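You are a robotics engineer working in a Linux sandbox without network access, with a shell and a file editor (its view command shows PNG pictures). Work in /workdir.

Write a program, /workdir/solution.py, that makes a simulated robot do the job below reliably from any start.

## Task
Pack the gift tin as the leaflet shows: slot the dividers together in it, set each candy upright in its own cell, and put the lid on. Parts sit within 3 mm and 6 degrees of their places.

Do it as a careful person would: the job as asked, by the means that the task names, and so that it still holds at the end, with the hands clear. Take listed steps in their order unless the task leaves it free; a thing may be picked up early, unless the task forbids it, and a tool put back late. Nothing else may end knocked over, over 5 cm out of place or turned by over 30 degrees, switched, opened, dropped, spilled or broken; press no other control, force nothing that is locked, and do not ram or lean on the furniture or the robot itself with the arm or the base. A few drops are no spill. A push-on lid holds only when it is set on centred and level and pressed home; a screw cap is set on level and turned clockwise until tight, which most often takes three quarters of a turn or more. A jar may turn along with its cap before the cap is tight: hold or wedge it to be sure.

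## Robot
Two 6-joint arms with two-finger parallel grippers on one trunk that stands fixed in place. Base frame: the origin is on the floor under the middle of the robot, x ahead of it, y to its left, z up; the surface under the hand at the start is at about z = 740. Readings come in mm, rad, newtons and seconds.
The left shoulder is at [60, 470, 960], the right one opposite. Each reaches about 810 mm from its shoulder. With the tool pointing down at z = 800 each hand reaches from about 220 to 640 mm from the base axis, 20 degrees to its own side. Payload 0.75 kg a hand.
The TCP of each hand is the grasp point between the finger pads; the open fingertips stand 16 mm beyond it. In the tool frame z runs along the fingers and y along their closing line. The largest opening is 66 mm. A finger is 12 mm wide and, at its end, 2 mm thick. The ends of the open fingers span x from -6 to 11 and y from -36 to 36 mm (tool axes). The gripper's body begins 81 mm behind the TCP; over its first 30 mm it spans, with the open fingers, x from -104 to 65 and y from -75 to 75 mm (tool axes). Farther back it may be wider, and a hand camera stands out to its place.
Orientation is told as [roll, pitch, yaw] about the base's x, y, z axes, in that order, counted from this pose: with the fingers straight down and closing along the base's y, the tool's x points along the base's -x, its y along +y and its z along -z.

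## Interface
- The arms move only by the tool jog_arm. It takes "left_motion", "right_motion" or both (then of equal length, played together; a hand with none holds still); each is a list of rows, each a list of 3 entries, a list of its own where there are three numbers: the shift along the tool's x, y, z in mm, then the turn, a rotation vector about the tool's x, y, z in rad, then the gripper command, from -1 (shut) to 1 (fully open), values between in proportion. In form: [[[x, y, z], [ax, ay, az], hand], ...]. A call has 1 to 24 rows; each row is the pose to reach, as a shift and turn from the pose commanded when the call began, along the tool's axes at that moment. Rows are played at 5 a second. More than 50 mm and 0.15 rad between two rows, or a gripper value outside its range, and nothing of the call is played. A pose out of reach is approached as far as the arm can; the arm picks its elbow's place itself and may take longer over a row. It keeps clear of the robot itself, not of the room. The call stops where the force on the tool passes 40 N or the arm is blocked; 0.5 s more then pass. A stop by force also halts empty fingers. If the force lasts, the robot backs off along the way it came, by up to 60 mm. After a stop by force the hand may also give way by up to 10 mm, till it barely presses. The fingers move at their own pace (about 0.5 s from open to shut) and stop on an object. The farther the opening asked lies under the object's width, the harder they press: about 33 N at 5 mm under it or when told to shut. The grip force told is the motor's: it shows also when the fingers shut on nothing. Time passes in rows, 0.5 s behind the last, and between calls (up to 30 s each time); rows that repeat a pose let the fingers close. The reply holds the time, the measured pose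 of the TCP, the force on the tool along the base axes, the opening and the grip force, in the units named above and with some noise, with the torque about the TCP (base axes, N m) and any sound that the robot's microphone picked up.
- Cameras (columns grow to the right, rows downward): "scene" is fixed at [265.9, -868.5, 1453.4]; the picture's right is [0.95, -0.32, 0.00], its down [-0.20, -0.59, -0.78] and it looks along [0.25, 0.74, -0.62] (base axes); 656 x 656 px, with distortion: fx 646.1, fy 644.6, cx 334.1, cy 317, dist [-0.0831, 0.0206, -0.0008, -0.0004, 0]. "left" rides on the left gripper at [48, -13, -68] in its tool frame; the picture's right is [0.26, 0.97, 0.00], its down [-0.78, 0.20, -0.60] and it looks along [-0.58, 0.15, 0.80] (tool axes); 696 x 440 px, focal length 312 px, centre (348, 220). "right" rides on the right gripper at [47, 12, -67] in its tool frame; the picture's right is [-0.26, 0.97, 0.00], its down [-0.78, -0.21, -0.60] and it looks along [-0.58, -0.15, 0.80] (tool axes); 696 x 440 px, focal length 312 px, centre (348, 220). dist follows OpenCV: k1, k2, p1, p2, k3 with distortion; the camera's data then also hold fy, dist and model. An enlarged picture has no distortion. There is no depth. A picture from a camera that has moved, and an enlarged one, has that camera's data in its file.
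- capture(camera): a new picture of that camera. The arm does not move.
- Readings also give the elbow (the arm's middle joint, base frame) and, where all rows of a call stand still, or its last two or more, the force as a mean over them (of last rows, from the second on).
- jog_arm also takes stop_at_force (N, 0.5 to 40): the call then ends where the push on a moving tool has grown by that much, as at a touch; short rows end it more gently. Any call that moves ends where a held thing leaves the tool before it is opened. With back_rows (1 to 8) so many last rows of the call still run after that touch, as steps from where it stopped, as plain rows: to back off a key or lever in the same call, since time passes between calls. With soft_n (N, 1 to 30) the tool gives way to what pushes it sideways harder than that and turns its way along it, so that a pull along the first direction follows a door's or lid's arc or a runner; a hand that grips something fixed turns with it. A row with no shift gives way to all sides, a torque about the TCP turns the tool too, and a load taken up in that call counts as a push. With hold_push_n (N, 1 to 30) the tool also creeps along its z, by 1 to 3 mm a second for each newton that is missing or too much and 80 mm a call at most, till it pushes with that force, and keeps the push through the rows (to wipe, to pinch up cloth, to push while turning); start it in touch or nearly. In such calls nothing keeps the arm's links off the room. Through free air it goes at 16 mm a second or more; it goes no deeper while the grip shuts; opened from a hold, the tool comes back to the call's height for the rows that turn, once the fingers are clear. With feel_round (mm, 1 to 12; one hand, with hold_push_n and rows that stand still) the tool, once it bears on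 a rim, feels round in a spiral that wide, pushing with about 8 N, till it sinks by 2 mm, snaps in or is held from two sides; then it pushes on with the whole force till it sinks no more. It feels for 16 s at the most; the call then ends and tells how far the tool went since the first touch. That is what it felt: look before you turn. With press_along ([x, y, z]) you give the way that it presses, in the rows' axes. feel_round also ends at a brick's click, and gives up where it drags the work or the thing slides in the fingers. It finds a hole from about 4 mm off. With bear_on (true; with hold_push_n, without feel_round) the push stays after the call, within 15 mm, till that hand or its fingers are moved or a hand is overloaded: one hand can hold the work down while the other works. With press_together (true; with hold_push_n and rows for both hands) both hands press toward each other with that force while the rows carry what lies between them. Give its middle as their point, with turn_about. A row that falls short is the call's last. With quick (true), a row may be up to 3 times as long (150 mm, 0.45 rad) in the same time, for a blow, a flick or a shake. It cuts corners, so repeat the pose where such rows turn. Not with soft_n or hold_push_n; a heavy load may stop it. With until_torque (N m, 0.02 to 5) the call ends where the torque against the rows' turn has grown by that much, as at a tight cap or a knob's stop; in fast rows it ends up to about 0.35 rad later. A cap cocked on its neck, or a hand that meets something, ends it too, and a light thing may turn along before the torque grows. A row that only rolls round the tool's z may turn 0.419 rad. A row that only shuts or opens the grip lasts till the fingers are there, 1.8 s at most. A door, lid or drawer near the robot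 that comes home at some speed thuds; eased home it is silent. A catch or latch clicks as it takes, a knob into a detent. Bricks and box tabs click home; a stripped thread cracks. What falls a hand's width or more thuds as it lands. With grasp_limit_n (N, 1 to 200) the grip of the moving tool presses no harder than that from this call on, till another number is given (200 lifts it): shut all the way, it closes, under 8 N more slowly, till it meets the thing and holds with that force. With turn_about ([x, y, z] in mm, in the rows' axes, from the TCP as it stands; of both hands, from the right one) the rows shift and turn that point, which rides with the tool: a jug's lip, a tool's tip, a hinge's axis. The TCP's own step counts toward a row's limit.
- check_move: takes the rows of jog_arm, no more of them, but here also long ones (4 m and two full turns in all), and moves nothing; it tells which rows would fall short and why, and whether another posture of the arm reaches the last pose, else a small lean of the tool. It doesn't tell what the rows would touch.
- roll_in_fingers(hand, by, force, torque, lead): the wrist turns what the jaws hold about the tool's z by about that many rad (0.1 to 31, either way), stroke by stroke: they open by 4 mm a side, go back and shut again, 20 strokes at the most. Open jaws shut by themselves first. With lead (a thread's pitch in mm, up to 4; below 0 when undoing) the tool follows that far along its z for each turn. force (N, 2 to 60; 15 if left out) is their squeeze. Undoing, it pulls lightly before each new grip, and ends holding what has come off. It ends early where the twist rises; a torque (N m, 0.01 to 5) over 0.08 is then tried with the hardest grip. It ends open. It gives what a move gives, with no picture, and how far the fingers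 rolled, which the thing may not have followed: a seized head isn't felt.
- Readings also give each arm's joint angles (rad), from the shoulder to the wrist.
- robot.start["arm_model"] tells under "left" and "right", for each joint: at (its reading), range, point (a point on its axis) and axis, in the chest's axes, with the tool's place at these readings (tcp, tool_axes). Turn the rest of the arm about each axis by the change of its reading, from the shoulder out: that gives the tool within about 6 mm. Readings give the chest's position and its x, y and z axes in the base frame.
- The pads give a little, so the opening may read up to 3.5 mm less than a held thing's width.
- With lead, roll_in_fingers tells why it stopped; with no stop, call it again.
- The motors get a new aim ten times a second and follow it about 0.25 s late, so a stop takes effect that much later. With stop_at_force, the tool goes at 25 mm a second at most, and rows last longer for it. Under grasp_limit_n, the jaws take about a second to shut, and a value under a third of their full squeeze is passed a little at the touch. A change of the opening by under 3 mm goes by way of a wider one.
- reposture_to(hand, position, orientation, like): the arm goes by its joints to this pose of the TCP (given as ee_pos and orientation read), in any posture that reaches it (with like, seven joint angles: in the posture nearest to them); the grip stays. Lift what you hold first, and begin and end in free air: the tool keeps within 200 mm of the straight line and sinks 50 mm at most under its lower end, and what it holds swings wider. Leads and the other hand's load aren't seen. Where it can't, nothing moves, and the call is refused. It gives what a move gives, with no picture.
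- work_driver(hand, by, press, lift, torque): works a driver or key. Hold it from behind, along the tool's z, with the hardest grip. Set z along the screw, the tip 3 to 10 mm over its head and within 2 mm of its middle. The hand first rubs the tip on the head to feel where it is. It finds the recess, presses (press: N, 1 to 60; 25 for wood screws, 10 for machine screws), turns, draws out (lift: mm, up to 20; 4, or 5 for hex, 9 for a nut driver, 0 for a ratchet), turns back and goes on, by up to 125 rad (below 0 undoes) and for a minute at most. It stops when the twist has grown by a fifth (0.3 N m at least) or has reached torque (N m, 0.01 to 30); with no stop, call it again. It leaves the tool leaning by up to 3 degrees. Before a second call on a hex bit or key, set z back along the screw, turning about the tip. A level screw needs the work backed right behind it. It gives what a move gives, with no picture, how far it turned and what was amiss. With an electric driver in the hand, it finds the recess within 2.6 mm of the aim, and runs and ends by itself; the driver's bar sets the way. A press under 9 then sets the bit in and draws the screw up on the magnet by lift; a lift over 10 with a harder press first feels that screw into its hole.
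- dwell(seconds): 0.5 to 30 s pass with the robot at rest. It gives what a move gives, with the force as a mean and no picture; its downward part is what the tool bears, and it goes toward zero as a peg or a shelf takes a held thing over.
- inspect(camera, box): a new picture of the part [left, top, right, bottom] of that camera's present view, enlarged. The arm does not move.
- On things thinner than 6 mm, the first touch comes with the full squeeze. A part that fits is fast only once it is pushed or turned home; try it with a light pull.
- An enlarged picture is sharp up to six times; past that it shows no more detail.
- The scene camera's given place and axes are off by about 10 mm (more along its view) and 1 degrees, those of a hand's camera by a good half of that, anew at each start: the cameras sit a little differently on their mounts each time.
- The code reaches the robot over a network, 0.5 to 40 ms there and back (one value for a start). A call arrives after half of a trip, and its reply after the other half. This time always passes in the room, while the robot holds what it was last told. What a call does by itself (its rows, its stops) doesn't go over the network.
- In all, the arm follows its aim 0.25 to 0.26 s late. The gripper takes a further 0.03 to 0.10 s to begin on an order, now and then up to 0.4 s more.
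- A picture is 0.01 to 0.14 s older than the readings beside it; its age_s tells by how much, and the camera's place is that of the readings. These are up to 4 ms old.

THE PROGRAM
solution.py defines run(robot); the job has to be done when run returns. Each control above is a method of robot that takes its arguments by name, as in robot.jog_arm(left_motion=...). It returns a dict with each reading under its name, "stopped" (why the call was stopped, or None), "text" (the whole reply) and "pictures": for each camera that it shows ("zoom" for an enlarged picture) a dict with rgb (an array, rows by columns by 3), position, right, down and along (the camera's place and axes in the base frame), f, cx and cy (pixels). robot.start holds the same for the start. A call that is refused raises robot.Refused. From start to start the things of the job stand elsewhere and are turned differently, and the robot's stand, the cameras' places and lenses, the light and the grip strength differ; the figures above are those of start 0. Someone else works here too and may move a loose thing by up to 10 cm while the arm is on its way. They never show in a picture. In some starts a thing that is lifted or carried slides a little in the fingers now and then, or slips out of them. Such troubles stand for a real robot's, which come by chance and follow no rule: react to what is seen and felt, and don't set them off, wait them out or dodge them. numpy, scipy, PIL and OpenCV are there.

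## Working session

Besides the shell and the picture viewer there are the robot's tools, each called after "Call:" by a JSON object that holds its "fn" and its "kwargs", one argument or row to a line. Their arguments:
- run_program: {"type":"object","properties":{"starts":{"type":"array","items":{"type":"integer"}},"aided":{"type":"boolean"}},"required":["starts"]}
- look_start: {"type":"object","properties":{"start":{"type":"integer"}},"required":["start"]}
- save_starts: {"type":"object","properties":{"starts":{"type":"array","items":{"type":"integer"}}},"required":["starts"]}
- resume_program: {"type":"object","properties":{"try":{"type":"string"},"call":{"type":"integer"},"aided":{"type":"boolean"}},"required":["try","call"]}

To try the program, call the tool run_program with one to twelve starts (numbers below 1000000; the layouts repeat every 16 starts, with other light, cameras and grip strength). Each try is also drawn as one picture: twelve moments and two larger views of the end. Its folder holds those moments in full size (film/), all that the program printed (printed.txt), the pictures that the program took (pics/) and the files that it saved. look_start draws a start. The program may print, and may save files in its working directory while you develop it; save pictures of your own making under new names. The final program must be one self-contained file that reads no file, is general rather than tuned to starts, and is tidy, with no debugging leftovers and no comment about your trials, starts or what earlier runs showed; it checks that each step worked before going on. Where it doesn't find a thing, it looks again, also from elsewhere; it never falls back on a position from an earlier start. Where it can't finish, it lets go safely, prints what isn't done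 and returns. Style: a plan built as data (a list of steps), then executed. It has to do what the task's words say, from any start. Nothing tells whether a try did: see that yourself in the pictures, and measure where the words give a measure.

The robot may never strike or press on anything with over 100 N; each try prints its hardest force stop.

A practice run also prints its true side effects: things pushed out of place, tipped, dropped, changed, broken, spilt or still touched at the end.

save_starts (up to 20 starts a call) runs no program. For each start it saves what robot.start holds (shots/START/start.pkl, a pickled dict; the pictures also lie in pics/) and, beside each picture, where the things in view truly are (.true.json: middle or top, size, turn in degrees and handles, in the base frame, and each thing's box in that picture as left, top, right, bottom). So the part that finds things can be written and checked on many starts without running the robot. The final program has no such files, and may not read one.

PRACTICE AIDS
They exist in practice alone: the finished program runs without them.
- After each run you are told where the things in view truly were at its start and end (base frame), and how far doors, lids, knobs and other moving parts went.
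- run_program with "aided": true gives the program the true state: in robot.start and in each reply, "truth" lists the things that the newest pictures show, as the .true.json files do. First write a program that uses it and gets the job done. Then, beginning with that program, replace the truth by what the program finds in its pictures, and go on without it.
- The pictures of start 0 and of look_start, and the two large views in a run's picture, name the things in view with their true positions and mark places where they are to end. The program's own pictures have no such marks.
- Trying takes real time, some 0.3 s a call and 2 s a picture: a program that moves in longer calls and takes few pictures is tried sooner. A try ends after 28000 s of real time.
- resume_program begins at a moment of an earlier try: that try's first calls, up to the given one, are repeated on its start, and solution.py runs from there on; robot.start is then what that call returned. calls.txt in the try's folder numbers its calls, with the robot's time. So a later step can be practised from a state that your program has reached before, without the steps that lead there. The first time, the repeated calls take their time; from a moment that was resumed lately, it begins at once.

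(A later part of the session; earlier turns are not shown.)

```bash
cd /workdir; cat src/p3_vision.py src/p4_parts.py
```

```text
# ------------------------------------------------------------------------------------ vision

def camera_pose(picture):
    u, _, vt = np.linalg.svd(np.column_stack([picture[k] for k in ('right', 'down', 'along')]))
    return frame(picture['position'], u @ vt)


def zoom_box(picture, points):
    """Part of a camera's view, of the same shape, that holds these points of its own frame."""
    size = np.array(picture['rgb'].shape[1::-1], float)
    pixels = picture['f'] * points[:, :2] / np.maximum(points[:, 2:], 1)
    pixels = np.clip(pixels + (picture['cx'], picture['cy']), 0, size)
    extent = size * np.clip((np.ptp(pixels, axis=0) / size).max(), 0.2, 1)
    low = np.clip((pixels.min(0) + pixels.max(0) - extent) / 2, 0, size - extent)
    return [int(v) for v in np.r_[low, low + extent]]


def redness(rgb):
    return (rgb[..., 0] - 2 * rgb[..., 1] + rgb[..., 2]) / (rgb.sum(-1) + 30)


def warmth(rgb):
    return (rgb[..., 0] - rgb[..., 1]) / (rgb.sum(-1) + 80)


def yellowness(rgb):
    return (rgb[..., 1] - rgb[..., 2]) / (rgb.sum(-1) + 30)


def darkness(rgb):
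    return -np.log(rgb.sum(-1) + 40)


def ramp(values, low, high):
    """-1 at low, 1 at high."""
    return np.clip(2 * (values - low) / (high - low) - 1, -1, 1)


class View:
    """A picture, the true pose of its camera and a mask of what is not hidden in it."""

    def __init__(self, picture, pose, joints):
        self.rgb = picture['rgb'].astype(np.float32)
        self.pose, self.joints, self.f = pose, joints, float(picture['f'])
        self.centre = np.array([picture['cx'], picture['cy']]) - 0.5
        self.clear = np.pad(np.ones(np.subtract(self.rgb.shape[:2], 4), np.uint8), 2)

    def depth(self, points):
        return (points - self.pose[:3, 3]) @ self.pose[:3, 2]

    def pixels(self, points):
        local = (points - self.pose[:3, 3]) @ self.pose[:3, :3]
        return self.centre + self.f * local[..., :2] / np.maximum(local[..., 2:], 1)

    def colour(self, pixels):
        return cv2.remap(self.rgb, pixels.astype(np.float32), None, cv2.INTER_LINEAR,
                         borderMode=cv2.BORDER_REPLICATE)

    def shows(self, pixels):
        return cv2.remap(self.clear, pixels.astype(np.float32), None, cv2.INTER_NEAREST) > 0

    def hide(self, points, margin):
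        """Mask out the convex body that these points span."""
        points = points[self.depth(points) > 3]
        if len(points) > 2:
            pad = margin * self.f / self.depth(points).max()
            pixels = self.pixels(points)[:, None] + pad * corners((-1, 1), (-1, 1), [0])[:, :2]
            hull = cv2.convexHull(np.clip(pixels, -2e4, 2e4).reshape(-1, 2).astype(np.int32))
            cv2.fillConvexPoly(self.clear, hull, 0)

    def without(self, parts):
        """The same view with these parts masked out."""
        view = copy.copy(self)
        view.clear = self.clear.copy()
        for part in parts:
            view.hide(apply(part.pose, part.hull()), margin=1.5 if part.packed else 6)
        return view

    def from_above(self, area, z, pitch):
        """The level plane at height z as a map (rows along y), and where it is in sight."""
        x, y = np.meshgrid(*(np.arange(low, high, pitch) for low, high in area))
        pixels = self.pixels(np.dstack([x, y, np.full_like(x, z, float)]))
        return self.colour(pixels), self.shows(pixels)


def search(views, pattern, area, yaws, pitch):
    """Best pose of a pattern on an area of the table, and its score from -1 to 1.

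    A pattern is a list of (height, feature, points, weight): at that height the feature,
    a function of the colour, is expected at these points.
    """
    half = math.ceil(max(norm(points, axis=1).max() for _, _, points, _ in pattern) / pitch)
    wide = [(low - half * pitch, high + half * pitch) for low, high in area]
    maps = {}
    for z, feature in {layer[:2] for layer in pattern}:
        planes = [view.from_above(wide, z, pitch) for view in views]
        total = sum(feature(rgb) * seen for rgb, seen in planes)
        count = sum(seen for _, seen in planes)
        mean = np.where(count > 0, total / np.maximum(count, 1), total.sum() / max(1, count.sum()))
        maps[z, feature] = cv2.GaussianBlur(mean.astype(np.float32), (0, 0), 0.7)
    found = []
    for yaw in yaws:
        kernels = {key: np.zeros((2 * half + 1,) * 2, np.float32) for key in maps}
        for z, feature, points, weight in pattern:
            cells = np.round(points @ spin(2, yaw)[:2, :2].T / pitch).astype(int) + half
            np.add.at(kernels[z, feature], (cells[:, 1], cells[:, 0]), weight / len(cells))
        score = sum(cv2.matchTemplate(maps[key], kernels[key], cv2.TM_CCORR) for key in maps)
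        _, top, _, (i, j) = cv2.minMaxLoc(score)
        found.append((top, area[0][0] + i * pitch, area[1][0] + j * pitch, yaw))
    top, x, y, yaw = max(found)
    return flat(x, y, TABLE, yaw), top / sum(abs(weight) for *_, weight in pattern)


def seek(view, pixels, normals, reach, feature, contrast):
    """Offset along each normal at which the feature falls, and whether it does."""
    t = np.arange(-reach - 3, reach + 3.01, 0.5)
    path = pixels[:, None] + t[None, :, None] * normals[:, None]
    beside = normals[:, None, ::-1] * (1, -1)
    profile = sum(view.colour(path + k * beside) for k in (-1, 0, 1)) / 3
    values, rows = feature(profile), np.arange(len(pixels))
    fall = values[:, 3:-9] - values[:, 9:-3]
    pick = (np.minimum(fall, 3 * contrast) * (1 - 0.5 * (t[6:-6] / reach) ** 2) + 0.05 * fall).argmax(1)
    window = rows[:, None], pick[:, None] + np.arange(1, 12)
    found = (fall[rows, pick] > contrast) & view.shows(path)[window].all(1)
    near = profile[window]
    level = np.einsum('nkc,nc->nk', near, near[:, 2] - near[:, 8])
    slope = level[:, :-2] - level[:, 2:]
    peak = slope[:, 1:-1].argmax(1) + 1
    a, b, c = (slope[rows, peak + k] for k in (-1, 0, 1))
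    fine = np.clip(0.5 * (a - c) / np.minimum(a - 2 * b + c, -1e-6), -1, 1)
    return t[6:-6][pick] + 0.5 * (peak - 4 + fine), found


def strokes(segments, spacing=4.0):
    """Points, tangents and outward directions along (start, end, outward) segments."""
    rows = []
    for start, end, outward in segments:
        along = np.subtract(end, start)
        for share in np.linspace(0, 1, max(3, int(norm(along) / spacing))):
            rows.append((start + share * along, unit(along), outward))
    return np.array(rows, float).transpose(1, 0, 2)


@dataclass
class Fit:
    pose: np.ndarray
    information: np.ndarray     # about shifts and turns along the pose's own axes
    matched: int                # points of the outline that lie on an edge in the picture
    share: float                # ... as a share of those in sight


def fit(views, guess, outline, spread, reaches):
    """Move a body until its outline lies on the edges in the pictures.

    outline(view, pose) gives points, tangents and outward directions in the body's frame, the
    feature that falls across them and its least step.  spread is the uncertainty of the guess;
    reaches tell how far, in mm, edges are sought in each round.
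    """
    pose, prior = guess, np.diag(1 / np.square(spread))
    for reach in reaches:
        marks = []
        for view in views:
            (points, tangents, outward), feature, contrast = outline(view, pose)
            if len(points) == 0:
                return Fit(pose, np.zeros((6, 6)), 0, 0)
            pixels = view.pixels(apply(pose, points))
            normals = unit(view.pixels(apply(pose, points + tangents)) - pixels)[:, ::-1] * (1, -1)
            side = ((view.pixels(apply(pose, points + outward)) - pixels) * normals).sum(1)
            normals *= np.sign(side)[:, None]
            span = round(np.clip(reach * view.f / view.depth(pose[:3, 3]), 2, 60))
            offsets, found = seek(view, pixels, normals, span, feature, contrast)
            marks.append((view, points, pixels + offsets[:, None] * normals, normals, found,
                          view.shows(pixels[None])[0], np.full(len(found), max(span / 6, 0.5))))
        found, in_sight, slack = (np.concatenate([m[k] for m in marks]) for k in (4, 5, 6))

        def misses(motion):
            moved = pose @ nudge(motion)
            return np.concatenate([((view.pixels(apply(moved, points)) - edges) * normals).sum(1)
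                                   for view, points, edges, normals, *_ in marks])

        for _ in range(4):
            miss, J = slopes(misses, np.zeros(6), POSE_STEPS)
            weights = found / (1 + (miss / slack) ** 2) ** 2 / (4 * slack) ** 2
            information = J.T @ (J * weights[:, None])
            pull = J.T @ (weights * miss) + prior @ twist(inv(guess) @ pose)
            pose = pose @ nudge(-np.linalg.solve(information + prior, pull))
    matched = int((found & (abs(miss) < 2 * slack)).sum())
    return Fit(pose, information, matched, matched / max(1, in_sight.sum()))


def likeliest(views, poses, shifts, outline, count=1):
    """Those of the shifted poses at which the outline best parts its inside from its outside."""
    scores = np.zeros((len(poses), len(shifts)))
    for (k, pose), view in itertools.product(enumerate(poses), views):
        (points, _, outward), feature, contrast = outline(view, pose)
        if len(points):
            inner, outer = (view.pixels(apply(pose, shifts[:, None] + points + side * outward))
                            for side in (-1.2, 1.2))
            step = feature(view.colour(inner)) - feature(view.colour(outer))
            scores[k] += (np.clip(step / contrast, -3, 3) * view.shows(inner) * view.shows(outer)).sum(1)
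    ranking = np.argsort(-scores.ravel())[:count]
    return [poses[k // len(shifts)] @ frame(shifts[k % len(shifts)]) for k in ranking]


def best(fits):
    return max(fits, key=lambda result: result.matched)


def spread_of(shift, height, tilt, turn):
    return np.array([shift, shift, height, tilt * DEG, tilt * DEG, turn * DEG])


def around(T, reach):
    return [(T[k, 3] - reach, T[k, 3] + reach) for k in (0, 1)]


def ring(half_x, half_y):
    """Points round a rectangle."""
    t = np.linspace(-1, 1, 60)
    return np.vstack([np.column_stack(np.broadcast_arrays(*pair)) for s in (-1, 1)
                      for pair in ((t * half_x, s * half_y), (s * half_x, t * half_y))])


def walls():
    """For each side of a rectangular body: its axis, and a function for an edge along it."""
    for axis, sign in itertools.product((0, 1), (1, -1)):
        def edge(offset, z, half_length, outward, axis=axis, sign=sign):
            order = [axis, 1 - axis, 2]
            return (np.array([sign * offset, -half_length, z])[order],
                    np.array([sign * offset, half_length, z])[order],
                    np.array([sign * outward, 0, 0])[order])
        yield axis, sign, edge


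# ------------------------------------------------------------------------- shapes of the parts

# Each part's frame lies in the middle of its underside, with x along its length.
TIN, TIN_HEIGHT, TIN_WALL, TIN_FLOOR = (91.0, 83.0), 42.0, 3.0, 4.0
LID, LID_HEIGHT, LID_WINDOW, KNOB_TOP = (94.0, 86.0), 14.0, (82.0, 74.0), 38.0
CELL = (176 / 3, 160 / 3)
DIVIDER_LENGTH, DIVIDER_HEIGHT = {'long divider': 174.0, 'short divider': 158.0}, 20.0
RACK, RACK_HEIGHT, RACK_FLOOR = (95.0, 75.0), 14.0, 6.0
RACK_SLOTS = [('long divider', -60), ('short divider', -20), ('long divider', 20), ('short divider', 60)]
TRAY, TRAY_HEIGHT, TRAY_FLOOR = 117.5, 9.0, 4.0
CANDIES = {'praline': 4, 'chocolate': 2, 'divinity': 2, 'truffle': 1}
CANDY_RADIUS, CANDY_HEIGHT, CUP_HEIGHT, CUP_MOUTH = 17.5, 29.5, 18.0, 16.0
PECAN, TRUFFLE = ((12.7, 7.8, 4.1), 1.84), ((15.2, 15.2, 14.0), 2)     # half axes, roundness
LEAFLET_LEAN = 27 * DEG
WORK_AREA = ((230, 800), (-600, 500))


def is_red(rgb):
    return ramp(redness(rgb), 0.04, 0.16)


def is_pale(rgb):
    return ramp(yellowness(rgb), 0.12, 0.0)


def is_golden(rgb):
    return ramp(yellowness(rgb), 0.0, 0.25)


def divider_pattern(kind, y=0):
    sign, half = 1 if kind == 'short divider' else -1, DIVIDER_LENGTH[kind] / 2 - 2
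    along, beyond = np.linspace(-half, half, 170), np.r_[-half - 12:-half - 3, half + 4:half + 13]
    z = TABLE + RACK_FLOOR + DIVIDER_HEIGHT
    return [(z, is_golden, corners(along, (y - 0.6, y + 0.6), [0])[:, :2], sign),
            (z, is_golden, corners(along, (y - 4, y + 4), [0])[:, :2], -0.9 * sign),
            (z, is_golden, corners(beyond, [y], [0])[:, :2], -0.1 * sign)]


TIN_PATTERN = [(TABLE + 8, is_red, ring(89.5, 81.5), 1), (TABLE + 37, is_red, ring(89.5, 81.5), 1),
               (TABLE + 23, is_pale, np.vstack([ring(15, 15), ring(35, 30)]), 0.7)]
LID_PATTERN = [(TABLE + LID_HEIGHT, is_red, ring(88, 80), 1),
               (TABLE + LID_HEIGHT, is_red, np.vstack([ring(72, 64), ring(112, 104)]), -1)]
RACK_PATTERN = [layer for kind, y in RACK_SLOTS for layer in divider_pattern(kind, y)]
TRAY_PATTERN = [(TABLE + 7, is_pale, ring(113, 113), 1), (TABLE + 7, is_pale, ring(126, 126), -1)]
LEAFLET_PATTERN = [(TABLE, is_pale, corners((6, 14), np.arange(-200, 201, 4), [0])[:, :2], 1),
                   (TABLE, is_pale, corners((-6, -14), np.arange(-200, 201, 4), [0])[:, :2], -1)]
FURNITURE = [(LID_PATTERN, WORK_AREA, range(0, 180, 4), 4), (TRAY_PATTERN, WORK_AREA, range(0, 90, 3), 4),
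             (RACK_PATTERN, WORK_AREA, range(0, 360, 3), 3),
             (LEAFLET_PATTERN, ((600, 850), (-400, 300)), range(-20, 21, 2), 4)]


def tin_outline(view, pose):
    """Edges where the red walls meet the table, the white floor or what lies behind them."""
    eye, segments = (inv(pose) @ view.pose)[:3, 3], []
    for axis, sign, edge in walls():
        outer, length = TIN[axis], TIN[1 - axis] - 10
        inner = outer - TIN_WALL
        if sign * eye[axis] < inner - 3:
            segments += [edge(outer, TIN_HEIGHT, length, 1), edge(inner, TIN_FLOOR, length, -1)]
        elif sign * eye[axis] > outer + 3:
            segments += [edge(inner, TIN_HEIGHT, length, -1)]
    marks = strokes(segments)
    at_rim = marks[0] + (eye - marks[0]) * (TIN_HEIGHT - marks[0, :, 2:]) / (eye[2] - marks[0, :, 2:])
    open_to_view = (marks[0, :, 2] > TIN_FLOOR) | (abs(at_rim[:, :2]) < np.subtract(TIN, 4)).all(1)
    return marks[:, open_to_view], redness, 0.05


def fit_fingers(view, tool, width):
    """Where the tool is in its own camera's picture, from the edges of the dark fingers."""
    edges = [((6.1, 3.0, TIP - 2.3), (11.5, 14.2, TIP - 28.6), (1, 0.3, 0)),
             ((3.7, 0.05, TIP), (-2.6, 0, TIP - 0.2), (0, -1, 0.3)),
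             ((-5.3, 0.3, TIP - 3.4), (-23.5, 5.4, TIP - 53.6), (-1, -1, 0))]
    shift = np.array([[0, width / 2, 0], [0, width / 2, 0], [0, 0, 0]])
    marks = strokes([(edge + shift) * (1, sign, 1) for edge in edges for sign in (1, -1)], 1.5)
    view.clear[2:-2, 2:-2] = 1

    def outline(*_):
        return marks, darkness, 0.4

    guesses = likeliest([view], [tool], corners(*[np.arange(-20, 21, 2.0)] * 3), outline, 3)
    return best(fit([view], guess, outline, spread_of(6, 6, 1, 1), (3, 2, 1, 0.6)) for guess in guesses)


def lid_outline(view, pose):
    """Edges of the red frame: round the outside, and along the window."""
    eye, segments = (inv(pose) @ view.pose)[:3, 3], []
    for axis, sign, edge in walls():
        near = sign * eye[axis] > LID[axis]
        segments += [edge(LID[axis], 0 if near else LID_HEIGHT - 1.5, LID[1 - axis] - 12, 1),
                     edge(LID_WINDOW[axis], LID_HEIGHT, LID_WINDOW[1 - axis] - 5, -1)]
    return strokes(segments), redness, 0.06


def divider_outline(kind):
    """The top edge of a divider, which is brighter and whiter or more golden than all round it."""
    half, sign = DIVIDER_LENGTH[kind] / 2, 1 if kind == 'short divider' else -1
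    sides = [((8 - half, y, DIVIDER_HEIGHT), (half - 8, y, DIVIDER_HEIGHT), (0, y, 0)) for y in (1, -1)]
    ends = [((x * half, -0.3, DIVIDER_HEIGHT), (x * half, 0.3, DIVIDER_HEIGHT), (x, 0, 0)) for x in (1, -1)]
    marks = np.concatenate([strokes(sides), strokes(ends, 0.1)], 1)

    def feature(rgb):
        return np.log(rgb[..., 1] + 20) + 3 * sign * (yellowness(rgb) - np.minimum(redness(rgb), 0.05))

    return lambda *_: (marks, feature, 0.08)


def fit_divider(views, guess, kind, reach, height):
    """A divider within reach mm of the guess, whose height is known to that many mm."""
    steps, outline = np.arange(-reach, reach + 0.1), divider_outline(kind)
    turns = [guess @ flat(0, 0, 0, yaw * DEG) for yaw in np.arange(-reach, reach + 0.1) / 2]
    rough = likeliest(views, turns, corners(steps, steps, [0]), outline)
    return fit(views, rough[0], outline, spread_of(3, height, 0.1, 2), (3, 2, 1.2, 0.8))


def candy_outline(kind):
    """Silhouette of the pecan on a candy, or of as much of the truffle as its cup shows."""
    axes, power = TRUFFLE if kind == 'truffle' else PECAN
    middle = np.array([0, 0, CANDY_HEIGHT - axes[2]])
    feature, contrast = {'truffle': (redness, 0.12), 'chocolate': (warmth, 0.03)}.get(kind, (redness, 0.035))

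    def outline(view, pose):
        eye = (inv(pose) @ view.pose)[:3, 3]
        sight = unit(eye - middle)
        across, angles = unit(np.cross(sight, (1, 0.01, 0))), np.arange(0, 360, 6)[:, None] * DEG
        normals = np.cos(angles) * across + np.sin(angles) * np.cross(sight, across)
        spokes = normals * axes / norm(normals * axes, power, axis=1, keepdims=True)
        points = middle + axes * np.sign(spokes) * abs(spokes) ** (power - 1)
        at_rim = points + (eye - points) * (CUP_HEIGHT - points[:, 2:]) / (eye[2] - points[:, 2:])
        beyond = norm(at_rim[:, :2], axis=1) / CUP_MOUTH
        hidden = (points[:, 2] < CUP_HEIGHT) & (beyond > 1)
        at_rim[:, :2] /= beyond[:, None]
        points[hidden] = at_rim[hidden]
        return np.array([points, np.cross(sight, normals), normals]), feature, contrast
    return outline


def candy_kind(view, pose):
    """The sort of a candy, by the colour of its top and of the dome on both sides of it."""
    top, dome = (view.pixels(apply(pose, spots))[None] for spots in
                 (corners((-6, -3, 0, 3, 6), (-3, 3), [28]), corners((-6, -3, 0, 3, 6), (-11, 11), [22])))
    hidden = ~view.shows(dome)[0]
    top, dome = np.median(view.colour(top)[0], 0), view.colour(dome)[0]
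    if redness(top) > 0.33:
        return 'truffle'
    dome = dome if hidden.all() else dome[~hidden]
    dim, bright = np.percentile(dome.sum(1), (25, 75)) / top.sum()
    if dim < 0.85 and bright < 1.5:
        return 'chocolate'
    return 'praline' if np.median(yellowness(dome[dome.sum(1) >= np.median(dome.sum(1))])) > 0.1 else 'divinity'


def fit_candy(views, guess, kind, reach, turn):
    """A candy that stands within reach mm and turn degrees of the guess."""
    steps, outline = np.arange(-reach, reach + 0.1, 1.5), candy_outline(kind)
    turns = [0] if kind == 'truffle' else np.arange(-turn, turn + 1, 15) * DEG
    rough = likeliest(views, [guess @ flat(0, 0, 0, yaw) for yaw in turns], corners(steps, steps, [0]), outline)
    return fit(views, rough[0], outline, spread_of(3, 0.1, 0.1, 15), (2.5, 1.5, 1))


def red_spots(view, area):
    """Places of red or pecan-brown spots, the size of a candy's top."""
    pitch = 1.5
    area = [(low - 30, high + 30) for low, high in area]
    rgb, seen = view.from_above(area, TABLE + 27, pitch)
    red = np.minimum(redness(rgb), 0.25)
    core = cv2.GaussianBlur(red, (0, 0), 3.5 / pitch)
    halo = cv2.circle(np.zeros((33, 33), np.uint8), (16, 16), 15, 1, 2)
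    contrast = (core - cv2.dilate(core * seen, halo)) * cv2.erode(seen.astype(np.uint8), np.ones((15, 15)))
    peaks = (contrast > 0.045) & (contrast == cv2.dilate(contrast, np.ones((21, 21))))
    return [(area[0][0] + i * pitch, area[1][0] + j * pitch) for j, i in np.argwhere(peaks)]
```

```bash
cd /workdir; cat src/p5_calibration.py src/p6_world.py src/p6z_planner.py
```

```text
# ------------------------------------------------------------------------------- calibration

def whitener(information, floor):
    """Matrix that turns the error of a measured pose into standard deviations."""
    covariance = inv(information + np.diag([1e-6] * 3 + [1e-2] * 3)) + np.diag(np.square(floor))
    return np.linalg.cholesky(inv(covariance)).T


class Calibration:
    """Least-squares fit of both arms' errors to their pictures of the tin and their fingers."""

    def __init__(self, arms):
        self.arms = arms
        self.places = []        # x, y and yaw of every place at which the tin was seen
        self.sightings = []     # (arm, place or None, function that gives the misfit)
        self.covariance = np.diag(np.tile(CALIBRATION_SPREAD, len(arms)) ** 2)

    def columns(self, arm):
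        size = len(CALIBRATION_SPREAD)
        return np.arange(size) + size * self.arms.index(arm)

    def add_fingers(self, arm, view, seen):
        camera = inv(seen.pose) @ view.pose
        weigh = whitener(seen.information, spread_of(0.2, 0.2, 0.1, 0.1))
        self.sightings.append((arm, None, lambda x: weigh @ twist(camera @ inv(arm.camera_mount(x)))))
        self.solve()

    def add_tin(self, arm, view, seen):
        """Learn from a picture of the tin, at its last place or at a new one; returns that place."""
        q, tin = view.joints, inv(view.pose) @ seen.pose
        weigh = whitener(seen.information, spread_of(0.3, 0.3, 0.1, 0.1))

        def misfit(x):
            error = inv(arm.camera_at(q, x[:-3]) @ tin) @ flat(x[-3], x[-2], TABLE, x[-1])
            return weigh @ twist(error if error[0, 0] > 0 else HALF_TURN @ error)

        if not self.places or self.surprise(arm, misfit) > 7:
            self.places.append(np.array([*seen.pose[:2, 3], yaw_of(seen.pose)]))
        self.sightings.append((arm, len(self.places) - 1, misfit))
        self.solve()
        x, y, yaw = self.places[-1]
        return flat(x, y, TABLE, yaw)

    def surprise(self, arm, misfit):
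        """By how many standard deviations a sighting misses the last place of the tin."""
        used = np.r_[self.columns(arm), -3, -2, -1]
        error, J = slopes(misfit, np.r_[arm.calibration, self.places[-1]], [1e-5] * len(used))
        return math.sqrt(error @ inv(np.eye(6) + J @ self.covariance[np.ix_(used, used)] @ J.T) @ error)

    def solve(self, rounds=3):
        known = len(self.arms) * len(CALIBRATION_SPREAD)
        x = np.concatenate([arm.calibration for arm in self.arms] + self.places)
        spread = np.r_[np.tile(CALIBRATION_SPREAD, len(self.arms)), [300, 300, 1] * len(self.places)]
        for _ in range(rounds):
            normal, pull = np.diag(spread ** -2.0), x / spread ** 2 * (np.arange(len(x)) < known)
            for arm, place, misfit in self.sightings:
                used = self.columns(arm)
                if place is not None:
                    used = np.r_[used, known + 3 * place + np.arange(3)]
                error, J = slopes(misfit, x[used], spread[used] * 1e-4)
                weight = 1 / math.sqrt(1 + error @ error / 12)
                normal[np.ix_(used, used)] += weight * J.T @ J
                pull[used] += weight * J.T @ error
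            x = x - np.linalg.solve(normal, pull)
        for arm in self.arms:
            arm.calibration = x[self.columns(arm)]
        self.places, self.covariance = list(x[known:].reshape(-1, 3)), inv(normal)

    def doubt(self, arm, T, tin):
        """How much a picture of the tin from this tool pose would teach."""
        q, used = arm.joints(T), self.columns(arm)
        seen = inv(tin) @ arm.camera_at(q)
        _, J = slopes(lambda x: twist(seen @ inv(arm.camera_at(q, x)) @ tin),
                      arm.calibration, CALIBRATION_SPREAD * 1e-4)
        J = J / spread_of(0.4, 0.6, 0.2, 0.15)[:, None]
        return np.linalg.slogdet(np.eye(6) + J @ self.covariance[np.ix_(used, used)] @ J.T)[1]


# --------------------------------------------------------------------- clearances and grips

# The upright prisms that make up each thing: half length, half width, corner radius, top, wall.
SOLID = 999.0
SHAPES = {
    'tin': [(*TIN, 0, TIN_HEIGHT, TIN_WALL), (*TIN, 0, TIN_FLOOR, SOLID)],
    'lid': [(*LID, 0, LID_HEIGHT, SOLID), (11, 11, 11, KNOB_TOP, SOLID)],
    'rack': [(*RACK, 0, RACK_HEIGHT, SOLID)],
    'tray': [(TRAY, TRAY, 0, TRAY_HEIGHT, 6), (TRAY, TRAY, 0, TRAY_FLOOR, SOLID)],
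    'leaflet': [(50, 260, 0, 310, SOLID)],
    **{kind: [(length / 2, 1, 0, DIVIDER_HEIGHT, SOLID)] for kind, length in DIVIDER_LENGTH.items()},
    **{kind: [(*[CANDY_RADIUS] * 3, CUP_HEIGHT, SOLID), (14, 14, 14, CANDY_HEIGHT, SOLID)]
       for kind in CANDIES},
}


@dataclass(frozen=True)
class Handling:
    """How a kind of part is held."""
    sites: tuple        # points to pinch, each with the heading of the hand in degrees
    depth: float        # how far the fingertips reach past that point
    leans: tuple
    width: float        # of the part between the pads
    approach: float     # opening on the way down to it
    release: float      # opening to let it go
    squeeze: float      # N
    hover: float        # how far over the grip the fingers are clear of it


def all_round(height):
    return tuple(((0, 0, height), heading) for heading in range(0, 360, 10))


WALL_SITES = tuple(((x * (TIN[0] - 1.5), y * (TIN[1] - 1.5), TIN_HEIGHT - 10), 90 * abs(x) + turn)
                   for x, y in ((1, 0), (-1, 0), (0, 1), (0, -1)) for turn in (0, 180))
EDGE_SITES = tuple(((0, 0, DIVIDER_HEIGHT - 4), heading) for heading in (0, 180))
HANDLING = {
    'tin': Handling(WALL_SITES, 12, range(-20, 31, 10), TIN_WALL, 30, 24, 200, 36),
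    'lid': Handling(all_round(KNOB_TOP - 7), 9, range(0, 36, 5), 22, 44, 40, 200, 30),
    **{kind: Handling(EDGE_SITES, 5, range(-20, 26, 5), 2, 30, 12, 200, 24) for kind in DIVIDER_LENGTH},
    **{kind: Handling(all_round(17), 4.5, (*range(-20, 41, 10), 45, 50, 55), 31, 48, 38, 20, 32) for kind in CANDIES},
}


@dataclass(eq=False)
class Part:
    kind: str
    pose: np.ndarray
    packed: bool = False

    def hull(self):
        """Points on the edges of the part, in its own frame."""
        rings = []
        for half_x, half_y, radius, top, _ in SHAPES[self.kind]:
            outline = radius * unit(ring(1, 1)[::15]) if radius else ring(half_x, half_y)[::5]
            outline = np.vstack([outline, -outline])
            rings += [np.column_stack([outline, np.full(len(outline), z)]) for z in (0, top)]
        return np.vstack(rings)

    def margin(self, points, prism=0):
        """Horizontal distance of points from the part's outline, below zero inside it."""
        half_x, half_y, radius, *_ = SHAPES[self.kind][prism]
        local = abs((points - self.pose[:3, 3]) @ self.pose[:3, :2]) + radius
        return outside(local[..., 0] - half_x, local[..., 1] - half_y) - radius

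    def distance(self, points):
        heights, distances = (points - self.pose[:3, 3]) @ self.pose[:3, 2], []
        for prism, (*_, top, wall) in enumerate(SHAPES[self.kind]):
            side = self.margin(points, prism)
            distances.append(outside(np.maximum(side, -side - wall), heights - top))
        return np.min(distances, 0)

    def grips(self):
        """Tool poses, in the part's frame, at which it can be held."""
        handling = HANDLING[self.kind]
        return [frame(site, pointing_down(heading * DEG, lean * DEG)) @ frame((0, 0, handling.depth - TIP))
                for site, heading in handling.sites for lean in handling.leans]


def centred(grip, kind):
    """The grip as it is once the pads have drawn the part into their middle."""
    part = inv(grip)
    if kind in DIVIDER_LENGTH:
        normal = part[:3, 1] * np.sign(part[1, 1])
        part[:3, :3] = rotv(np.cross(normal, (0, 1, 0))) @ part[:3, :3]
    if kind != 'tin':
        part[1, 3] -= apply(part, HANDLING[kind].sites[0][0])[1]
    return inv(part)


def upright(T, grip):
    """The tool pose, turned about the wrist till the held part is level."""
    axes = (levelled(T @ inv(grip)) @ grip)[:3, :3]
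    return frame(T[:3, 3] + HAND * (axes[:, 2] - T[:3, 2]), axes)


def outside(a, b):
    """Signed distance from the corner of the region where both a and b are negative."""
    return np.hypot(np.maximum(a, 0), np.maximum(b, 0)) + np.minimum(np.maximum(a, b), 0)


def clearance(points, parts):
    """Least distance of a set of points from the table and the parts, up to 30 mm."""
    points = points[points[:, 2] < TABLE + 300]
    low, high = points.min(0, initial=1e4), points.max(0, initial=-1e4)
    least = min(30, low[2] - TABLE)
    for part in parts:
        size = math.hypot(*SHAPES[part.kind][0][:2]) + 30
        if (low[:2] - size < part.pose[:2, 3]).all() and (part.pose[:2, 3] < high[:2] + size).all():
            least = min(least, part.distance(points).min())
    return least


def standing(pose, parts):
    """The pose at the height of what a candy there stands on."""
    for part in parts:
        floor = {'tray': TRAY_FLOOR, 'tin': TIN_FLOOR}.get(part.kind)
        if floor and part.margin(pose[:3, 3]) < 0:
            return levelled(pose, TABLE + floor)
    return levelled(pose, TABLE)


def find_candies(views, area, others):
    """The upright candies in an area, each measured in the nearest view that shows it well."""
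    views = [view.without(p for p in others if p.kind in ('tin', 'lid', 'leaflet')) for view in views]
    spots = [(norm(view.pose[:3, 3] - (x, y, TABLE)), flat(x, y, TABLE), view)
             for view in views for x, y in red_spots(view, area)]
    found = []
    for distance, spot, view in sorted(spots, key=lambda entry: entry[0]):
        if distance > 480 or any(apart(spot, part.pose) < 31 for part in found):
            continue
        fits = {kind: fit_candy([view], standing(spot, others), kind, 6, 90)
                for kind in ('praline', 'chocolate', 'truffle')}
        kind = candy_kind(view, best(fits.values()).pose)
        seen = fits.get(kind, fits['praline'])
        if seen.matched > 28 and clearance(raised(seen.pose, 25)[None, :3, 3], others) > 12:
            found.append(Part(kind, levelled(seen.pose)))
    return found


# ---------------------------------------------------------------------------------- planning

@dataclass
class Transfer:
    score: float
    arm: Arm
    part: Part
    grip: np.ndarray
    goal: np.ndarray


def ease(arm, T, opening, others, least_room):
    """How well a hand can work at a pose, by its room and its reach; -inf where it can't."""
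    slack = min(arm.slack(T), arm.slack(raised(T, 55)))
    room = clearance(apply(T, hand_points(opening)), others) if slack > 0.035 else -math.inf
    return min(room, 4) + 12 * min(slack, 0.3) + 6 * -T[2, 2] if room > least_room else -math.inf


def approach_opening(part):
    handling = HANDLING[part.kind]
    return handling.release + 2 if part.packed else handling.approach


def turned(kind, goal):
    """All poses that come to the same for this kind of part."""
    return [goal @ flat(0, 0, 0, yaw * DEG) for yaw in range(0, 360, 30 if kind == 'truffle' else 180)]


def plan_transfer(arms, part, goals, parts):
    """The easiest way to take a part to one of the goals in a single grip, or None."""
    others, handling = [other for other in parts if other is not part], HANDLING[part.kind]
    chosen = None
    for arm, grip in itertools.product(arms, part.grips()):
        picking = ease(arm, part.pose @ grip, approach_opening(part), others, -1.5 if part.packed else 1)
        for goal in goals if picking > -math.inf else ():
            score = picking + 1.5 * ease(arm, goal @ grip, handling.release, others, -0.2)
            if score > (chosen.score if chosen else -math.inf):
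                chosen = Transfer(score, arm, part, grip, goal)
    return chosen


def strain(arm, pose, easy):
    """By how much a place lies beyond an arm's easy reach."""
    return max(0, apart(arm.base, pose) - easy)


def free_spots(candy, parts, picker, placer):
    """Free places for a candy among the other things, the handiest for the two arms first."""
    others = [other for other in parts if other is not candy]
    loose = np.float32([part.pose[:2, 3] for part in parts if part.kind != 'leaflet'])
    covered, spots = cv2.convexHull(loose), []
    for x, y in itertools.product(range(290, 620, 20), range(-420, 300, 20)):
        spot = standing(flat(x, y, TABLE), others)
        room = min(abs(part.margin(spot[:3, 3])) if part.kind == 'tray' else part.margin(spot[:3, 3])
                   for part in others)
        if room > 40 and cv2.pointPolygonTest(covered, (x, y), True) > -10:
            cost = strain(picker, spot, 560) + strain(placer, spot, 500) + 0.1 * apart(spot, candy.pose)
            spots.append((cost - min(room, 60), spot))
    return [spot for _, spot in sorted(spots, key=lambda entry: entry[0])]


def plan_restaging(arms, candy, goals, parts):
    """A transfer of a candy to a free place from which it can go on to one of the goals."""
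    routes = [free_spots(candy, parts, picker, placer) for picker in arms[::-1] for placer in arms[::-1]]
    others = [other for other in parts if other is not candy]
    for rank, spots in itertools.product(range(0, 12, 3), routes):
        if rank < len(spots):
            yaws = [spots[rank] @ flat(0, 0, 0, yaw * DEG) for yaw in range(0, 360, 60)]
            first = plan_transfer(arms, candy, yaws, parts)
            if first and (not goals or plan_transfer(arms, Part(candy.kind, first.goal), goals, others)):
                return first
    return None


def in_the_way(station, parts):
    """The loose candies that stand where the tin is to go."""
    return [part for part in parts if part.kind in CANDIES and not part.packed
            and Part('tin', station).margin(part.pose[:3, 3]) < CANDY_RADIUS + 14]


def stations(tin, arms, parts):
    """Places at which both arms can work in the tin, the handiest first."""
    fixed, hull = [p for p in parts if p is not tin and p.kind not in CANDIES], tin.hull()
    rated = [(sum(strain(arm, tin.pose, 560) for arm in arms) - 25, tin.pose)]
    for x, y, turn in itertools.product(range(340, 481, 10), range(-90, 91, 10), range(-30, 31, 10)):
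        pose = flat(x, y, TABLE, yaw_of(tin.pose) + turn * DEG)
        points = apply(pose, hull)
        if points[:, 0].min() > WORK_AREA[0][0] + 20 and min(p.margin(points).min() for p in fixed) > 14:
            cost = sum(strain(arm, pose, 560) for arm in arms) + 8 * len(in_the_way(pose, parts))
            rated.append((cost + 0.03 * apart(pose, tin.pose) + 0.15 * abs(turn), pose))
    return [pose for _, pose in sorted(rated, key=lambda entry: entry[0])]
```

```bash
cd /workdir; cat src/p7_job.py; cat tools.py replay.py sub.py tmp/st.py tmp/st2.py
```

```text
# ------------------------------------------------------------------------------ moving and seeing

class Workcell:
    """Both arms and what they know of the things on the table."""

    def __init__(self, robot):
        self.robot = robot
        self.left, self.right = self.arms = [Arm(robot, side) for side in ('left', 'right')]
        self.calibration = Calibration(self.arms)
        self.tin, self.parts = None, []
        self.held = None        # the transfer under way, with its grip as last measured

    def other(self, arm):
        return self.right if arm is self.left else self.left

    def loose(self, kind):
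        return [part for part in self.parts if part.kind == kind and not part.packed]

    def contents(self):
        return [part for part in self.parts if part.packed]

    def carried_by(self, arm):
        return self.held.part if self.held and self.held.arm is arm else None

    def stance(self, arm, bearing, radius, height):
        """Tool pose at a radius from the shoulder; bearings count towards the other arm."""
        yaw = bearing * DEG * (1 if arm is self.right else -1)
        position = arm.base[:3, 3] + spin(2, yaw) @ (radius, 0, TABLE + height - arm.base[2, 3])
        return frame(position, pointing_down(yaw))

    def park(self, arm):
        home = self.stance(arm, -8, 280, 230)
        if apart(arm.tool, home) > 40:
            self.travel(arm, home)

    def travel(self, arm, goal):
        """Go up, over whatever is in between and down to a pose; a held part stays level."""
        load, points = self.carried_by(arm), hand_points(arm.opening)
        start, end = arm.q, arm.joints(goal)
        count = math.ceil(max(norm(gap(goal, arm.tool)[:3]) / 15, abs(end - start).max() / 0.06, 1))
        poses = [arm.tool_at(start + (end - start) * k / count) for k in range(count + 1)]
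        if load:
            points = np.vstack([points, apply(inv(self.held.grip), load.hull())])
            poses = [upright(T, self.held.grip) for T in poses]
        others = [part for part in self.parts if part is not load]
        floor = TABLE + (0 if others else 70)
        for T in poses:
            body = apply(T, points)
            low = body[:, 2].min()
            while floor < TABLE + 200 and clearance(body + (0, 0, max(0, floor - low)), others) < 12:
                floor = max(floor, low) + 3
        poses = [raised(T, max(0, floor - apply(T, points)[:, 2].min())) for T in poses]
        arm.through([poses[0], *poses[::2], poses[-1], poses[-1], goal])

    def viewpoints(self, arm, target, distances):
        """Tool poses from which the camera has a point in clear view."""
        poses, hand = [], hand_points(FULL_OPENING)
        for turn, lean, sway, distance in itertools.product(
                range(-150, 151, 30), (-25, -10, 10, 25), (-20, 0, 20), distances):
            axes = pointing_down(arm.bearing(target) + turn * DEG, lean * DEG, sway * DEG)
            T = frame(target - axes @ apply(arm.camera_mount(), np.array([0, -0.16, 1]) * distance), axes)
            body = apply(T, hand)
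            if arm.slack(T) > 0.1 and body[:, 2].min() > TABLE + 70 and body[:, 0].max() < 690:
                poses.append(T)
        return poses

    def look_down_on(self, arm, pose, points, distances):
        """Take an enlarged picture of some points of a part from as steeply above as can be."""
        def cost(T):
            sight = unit((T @ arm.camera_mount())[:3, 3] - pose[:3, 3])
            return math.acos(sight[2]) + 0.1 * abs(arm.joints(T) - arm.q).max()

        poses = self.viewpoints(arm, pose[:3, 3], distances)
        if not poses:
            raise Trouble(f'the {arm.side} camera cannot get there')
        self.park(self.other(arm))
        self.travel(arm, min(poses, key=cost))
        return arm.look(apply(pose, points))

    # the survey

    def measure_fingers(self, arm):
        for opening in (28.0, FULL_OPENING):
            arm.set_opening(opening)
            view = arm.look()
            seen = fit_fingers(view, arm.tool, arm.width)
            if seen.share > 0.7:
                self.calibration.add_fingers(arm, view, seen)

    def scan(self, arm):
        self.park(self.other(arm))
        shots = []
        for radius, bearings, height in ((250, (0, 45), 290), (400, (60, 32, 4), 250), (520, (0, 25, 48), 190)):
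            for bearing in bearings:
                self.travel(arm, self.stance(arm, bearing, radius, height))
                shots.append((arm, arm.look()))
        return shots

    def move_tin(self, pose):
        """Note a new pose of the tin; what is packed goes along."""
        pose = pose if (inv(self.tin.pose) @ pose)[0, 0] > 0 else pose @ HALF_TURN
        for part in self.contents():
            part.pose = pose @ inv(self.tin.pose) @ part.pose
        self.tin.pose = pose

    def find_tin(self, view):
        """The tin in a picture that shows all of it, wherever it may have gone."""
        rough, _ = search([view], TIN_PATTERN, around(self.tin.pose, 130), np.arange(0, 180, 4) * DEG, 4)
        return best(fit([view], guess, tin_outline, spread_of(15, 15, 4, 4), (24, 16, 10, 6, 4, 2, 1.5))
                    for guess in (self.tin.pose, rough, rough @ flat(0, 0, 0, 90 * DEG)))

    def calibrate(self, arm, count):
        """Learn an arm's errors from the views of the tin that teach the most."""
        self.park(self.other(arm))
        for _ in range(count):
            poses = self.viewpoints(arm, raised(self.tin.pose, 20)[:3, 3], (230, 310, 390))
            if not poses:
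                return
            self.travel(arm, max(poses, key=lambda T: self.calibration.doubt(arm, T, self.tin.pose)))
            view = arm.look()
            seen = self.find_tin(view)
            if seen.share > 0.72 and seen.matched > 100:
                self.move_tin(self.calibration.add_tin(arm, view, seen))

    def find_parts(self, shots):
        """Rebuild the list of loose things from pictures of the whole table."""
        for arm, view in shots:
            view.pose = arm.camera_at(view.joints)
        views = [view.without([self.tin]) for _, view in shots]
        lid, tray, rack, foot = (search(views, pattern, area, np.radians(yaws), pitch)[0]
                                 for pattern, area, yaws, pitch in FURNITURE)
        parts = [self.tin, Part('lid', lid), Part('tray', tray), Part('rack', rack),
                 Part('leaflet', foot @ frame(rotation=spin(1, LEAFLET_LEAN)) @ frame((50, 0, 0)))]
        parts += [Part(kind, rack @ frame((0, y, RACK_FLOOR))) for kind, y in RACK_SLOTS]
        self.parts = parts + find_candies(views, WORK_AREA, parts) + self.contents()

    def survey(self):
        for arm in self.arms:
            self.measure_fingers(arm)
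        shots = self.scan(self.left) + self.scan(self.right)
        found = [search([view], TIN_PATTERN, WORK_AREA, np.arange(0, 180, 6) * DEG, 6) for _, view in shots]
        self.tin = Part('tin', max(found, key=lambda entry: entry[1])[0])
        for arm in sorted(self.arms, key=lambda arm: apart(arm.base, self.tin.pose)):
            self.calibrate(arm, 6)
            for view in (view for taker, view in shots if taker is arm):
                view.pose = arm.camera_at(view.joints)
                seen = fit([view], self.tin.pose, tin_outline, spread_of(8, 8, 2, 2), (12, 8, 4, 2, 1.5))
                if seen.share > 0.8 and seen.matched > 100:
                    self.move_tin(self.calibration.add_tin(arm, view, seen))
        self.find_parts(shots)

    # close looks

    def sight_tin(self, view):
        """Correct the tin's pose from a close picture."""
        view = view.without(self.contents() + ([self.held.part] if self.held else []))
        seen = fit([view], levelled(self.tin.pose, TABLE), tin_outline, spread_of(2, 1, 0.3, 0.7), (5, 3, 2, 1, 0.7))
        LOG('tin', seen.matched, round(seen.share, 2), twist(inv(levelled(self.tin.pose, TABLE)) @ seen.pose) * (1, 1, 1, 57, 57, 57))
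        if seen.share < 0.6 or seen.matched < 25:
            raise Trouble('the tin is not where it was')
        self.move_tin(seen.pose)

    def sight(self, arm, part, earlier=()):
        """Correct the pose of a part under the hand."""
        view = arm.look()
        if part.kind == 'tin':
            return self.sight_tin(view)
        if part.kind in CANDIES:
            seen = fit_candy([view], standing(part.pose, self.parts), part.kind, 12, 30)
        elif part.kind == 'lid':
            seen = fit([*earlier, view], part.pose, lid_outline, spread_of(5, 1, 0.3, 3), (10, 6, 4, 2, 1))
        else:
            seen = fit_divider([*earlier, view], part.pose, part.kind, 6, 1.5)
        LOG('sight', part.kind, seen.matched, round(seen.share, 2), twist(inv(part.pose) @ seen.pose) * (1, 1, 1, 57, 57, 57))
        if seen.share < 0.5:
            raise Trouble(f'the {part.kind} is not where it was')
        part.pose = levelled(seen.pose)


# ----------------------------------------------------------------------------------- the job

class Packer(Workcell):

    def pick(self, transfer):
        arm, part, handling = transfer.arm, transfer.part, HANDLING[transfer.part.kind]
        self.park(self.other(arm))
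        earlier = []
        if part.kind in DIVIDER_LENGTH:
            arm.opening = FULL_OPENING
            earlier = [self.look_down_on(arm, part.pose, part.hull() * (1.15, 1, 1), (190, 230))]
            part.pose = levelled(fit_divider(earlier, part.pose, part.kind, 10, 0.1).pose)
        arm.opening = approach_opening(part)
        self.travel(arm, raised(part.pose @ transfer.grip, handling.hover))
        self.sight(arm, part, earlier)
        grip = part.pose @ transfer.grip
        arm.settle(raised(grip, handling.hover), 1.0)
        arm.through([raised(grip, 3)], 10)
        arm.settle(grip, 0.7)
        arm.set_opening(0, grasp_limit_n=handling.squeeze)
        LOG('gripped', part.kind, arm.width, twist(inv(grip) @ arm.tool) * (1, 1, 1, 57, 57, 57))
        if abs(arm.width - handling.width) > 5:
            raise Trouble(f'the {part.kind} is not in the fingers')
        part.packed = False
        self.held = Transfer(0, arm, part, centred(inv(part.pose) @ arm.tool, part.kind), transfer.goal)

    def check_hold(self, view):
        arm, part = self.held.arm, self.held.part
        part.pose = arm.tool @ inv(self.held.grip)
        if part.kind in CANDIES:
            seen = fit_candy([view], part.pose, part.kind, 6, 15)
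            LOG('hold', seen.matched, round(seen.share, 2), twist(inv(part.pose) @ seen.pose) * (1, 1, 1, 57, 57, 57))
            if seen.share > 0.5:
                part.pose = seen.pose
                self.held.grip = inv(part.pose) @ arm.tool

    def put(self, into_tin):
        held = self.held
        arm, part, handling = held.arm, held.part, HANDLING[held.part.kind]
        place = inv(self.tin.pose) @ held.goal
        rise = TIN_HEIGHT + 8 - TIN_FLOOR if into_tin else 14
        self.travel(arm, raised(held.goal, rise) @ held.grip)
        view = arm.look()
        self.check_hold(view)
        if into_tin:
            HOOK('hover', self)
            self.sight_tin(view)
            held.goal = self.tin.pose @ place
        final = held.goal @ held.grip
        arm.settle(raised(final, rise), 0.7)
        if part.kind in DIVIDER_LENGTH:
            arm.through([raised(final, 23)], 8)
            arm.settle(raised(final, 21), 0.4)
            arm.through([raised(final, -3)], 4)
        else:
            arm.through([raised(final, 3)], 10)
            arm.settle(final, 0.6)
        LOG('put', part.kind, twist(inv(held.goal) @ arm.tool @ inv(held.grip)) * (1, 1, 1, 57, 57, 57))
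        arm.set_opening(handling.release)
        self.held, part.pose, part.packed = None, held.goal, into_tin
        if part is self.tin:
            part.pose = levelled(part.pose)
        arm.through([raised(arm.tool, 45)], 10)

    def transfer(self, transfer, into_tin=False):
        if transfer is None:
            raise Trouble('no grip reaches both places')
        LOG('transfer', transfer.arm.side, transfer.part.kind, transfer.part.pose[:2, 3], '->', transfer.goal[:2, 3], 'lean', round(-math.degrees(math.asin(transfer.grip[2, 0]))))
        self.pick(transfer)
        self.put(into_tin)

    def bring_tin(self):
        station = stations(self.tin, self.arms, self.parts)[0]
        if station is self.tin.pose:
            return
        for candy in in_the_way(station, self.parts):
            self.transfer(plan_restaging(self.arms, candy, [], self.parts + [Part('tin', station)]))
        self.transfer(plan_transfer(self.arms, self.tin, [station], self.parts))
        for arm in self.arms:
            self.calibrate(arm, 5)

    def pack(self, kind, column, row):
        goal = self.tin.pose @ flat(column * CELL[0], row * CELL[1], TIN_FLOOR, 90 * DEG * (kind == 'short divider'))
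        goals = turned(kind, goal)
        options = [plan_transfer(self.arms, part, goals, self.parts) for part in self.loose(kind)]
        options = [option for option in options if option]
        if not options:
            part = self.loose(kind)[0]
            self.transfer(plan_restaging(self.arms, part, goals, self.parts))
            options = [plan_transfer(self.arms, part, goals, self.parts)]
        chosen = max(options, key=lambda option: option.score)
        self.transfer(chosen, True)
        HOOK('packed', self, chosen)


PLAN = [
    ('survey',),
    ('bring_tin',),
    ('pack', 'long divider', 0, 0.5), ('pack', 'long divider', 0, -0.5),
    ('pack', 'short divider', 0.5, 0), ('pack', 'short divider', -0.5, 0),
    ('pack', 'praline', -1, 1), ('pack', 'praline', -1, 0), ('pack', 'praline', 1, 0), ('pack', 'praline', 1, -1),
    ('pack', 'chocolate', 1, 1), ('pack', 'chocolate', -1, -1),
    ('pack', 'divinity', 0, 1), ('pack', 'divinity', 0, -1),
    ('pack', 'truffle', 0, 0),
]


def run(robot):
    packer = Packer(robot)
    for action, *arguments in PLAN:
        getattr(packer, action)(*arguments)
import sys; sys.path.insert(0,'/workdir')
import clean as C
from clean import *
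from dev import mont, pickle, glob, json
from replay import Fake, Done
np.set_printoptions(precision=2,suppress=True,linewidth=170)
def truths(log,upto=None):
    T={}
    for n,k,r in log[:upto]:
        for t in r.get('truth') or []: T[(t['name'],tuple(t['centre']))]=t
    return list(T.values())
def named(T,n): return [t for t in T if n in t['name']]
def draw(v,pts=(),col=(0,255,0),im=None):
    if im is None:
        im=v.rgb.copy(); im[v.clear==0]=im[v.clear==0]*.8+(0,0,40); im=np.clip(im,0,255).astype(np.uint8)
    if len(pts):
        for u in v.pixels(np.asarray(pts,float)):
            if abs(u).max()<3000: cv2.circle(im,tuple(np.round(u*8).astype(int).tolist()),6,col,-1,cv2.LINE_AA,3)
    return im
def shots(s):
    T,V,tin,close=pickle.load(open(f'/workdir/runs/011_start{s}/shots.pkl','rb'))
    for x in V+close: x[-1].rgb=x[-1].rgb.astype(np.float32)
    return T,V,tin,close
import pickle,glob,numpy as np
from PIL import Image
class Done(BaseException): pass
class Fake:
    replay=True
    class Refused(Exception): pass
    def __init__(s,d,stop=10**9):
        s.d=d; s.log=pickle.load(open(d+'/log.pkl','rb')); s.i=0; s.stop=stop
        fs=sorted((f for f in glob.glob(d+'/pics/*.png') if not f.split('/')[-1].startswith('000_')),key=lambda f:int(f.split('/')[-1].split('_')[0]))
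        s.file=dict(zip([i for i,(n,a,r) in enumerate(s.log) if i and r.get('pictures')],fs))
        s.start=s.get(0)
    def get(s,i):
        r=dict(s.log[i][2])
        if r.get('pictures'):
            r['pictures']={c:dict(p,rgb=np.array(Image.open(s.file[i] if i else f'{s.d}/pics/000_{c}.png').convert('RGB'))) for c,p in r['pictures'].items()}
        return r
    def __getattr__(s,name):
        def call(**k):
            # skips or repeats moves so that the pictures stay in step
            if s.i+1>=min(len(s.log),s.stop): raise Done()
            if name in('capture','inspect'):
                s.i+=1
                while s.log[s.i][0] not in('capture','inspect'):
                    s.i+=1
                    if s.i>=len(s.log): raise Done()
                return s.get(s.i)
            if s.log[s.i+1][0] in('capture','inspect'):
                j=s.i
                while s.log[j][0] in('capture','inspect'): j-=1
                return s.log[j][2]
            s.i+=1
            return s.get(s.i)
        return call
def sub(f,a,b):
    f='/workdir/src/'+f; s=open(f).read(); assert s.count(a)>=1,(f,a); open(f,'w').write(s.replace(a,b))
def cut(f,a,b,new):
    f='/workdir/src/'+f; s=open(f).read(); i=s.index(a); j=s.index(b,i) if b else len(s); open(f,'w').write(s[:i]+new+s[j:])
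F=[];S=[]
def FOLLOW(a,before,goal,cmd,sense): F.append((a.side,before,goal,cmd,sense,a.q,a.bias.copy()))
def SETTLE(i,n,e,s): S.append((i,e,s))
def run(robot):
    P=Workcell(robot); rng=np.random.default_rng(0)
    for a in P.arms: a.anchor(); print(robot.log[-1][2]['text'][:300],(a.command-a.q)*1e3)
    for a in P.arms:
        P.park(P.other(a))
        for k in range(7):
            while True:
                T=frame((rng.uniform(300,420),rng.uniform(-60,60),900),pointing_down(rng.uniform(-3,3),rng.choice([0,0,10,20])*DEG))
                if a.slack(T)>.1 and a.slack(raised(T,-50))>.1: break
            P.travel(a,T); a.settle(T,.5,8); a.through([raised(T,-27)],8); a.settle(raised(T,-29),.4,8); a.through([raised(T,-50)],4); S.append((-1,gap(a.tool,raised(T,-50)),0))
    _pickle.dump((F,S),open('st.pkl','wb'))
import pickle,sys,numpy as np
np.set_printoptions(precision=1,suppress=True,linewidth=200)
for d in sys.argv[1:]:
    F,S=pickle.load(open(d+'/st.pkl','rb')); line=''
    for i,e,s in S:
        if i==-1: print(line,'END',e*(1,1,1,57,57,57)); line=''
        else: line+=(' | ' if i==0 else ' ')+'%.1f'%s
    for j in range(6):
        o=[]
        for side in('left','right'):
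          for sg in(1,-1):
            big=[(c[j]-q[j])*1e3 for s,b,g,c,se,q,bi in F if s==side and se[j]==sg and abs(q[j]-b[j])>.02]
            sm=[(c[j]-q[j])*1e3 for s,b,g,c,se,q,bi in F if s==side and se[j]==sg and .02>(q[j]-b[j])*sg>.0015]
            o.append('%s%+d big %.1f~%.1f sm %.1f~%.1f'%(side[0],sg,np.mean(big or [0]),np.std(big or [0]),np.mean(sm or [0]),np.std(sm or [0])))
        print(j,' | '.join(o),'idle',round(np.std([(q[j]-b[j])*1e3 for s,b,g,c,se,q,bi in F if se[j]==0]),1))
```

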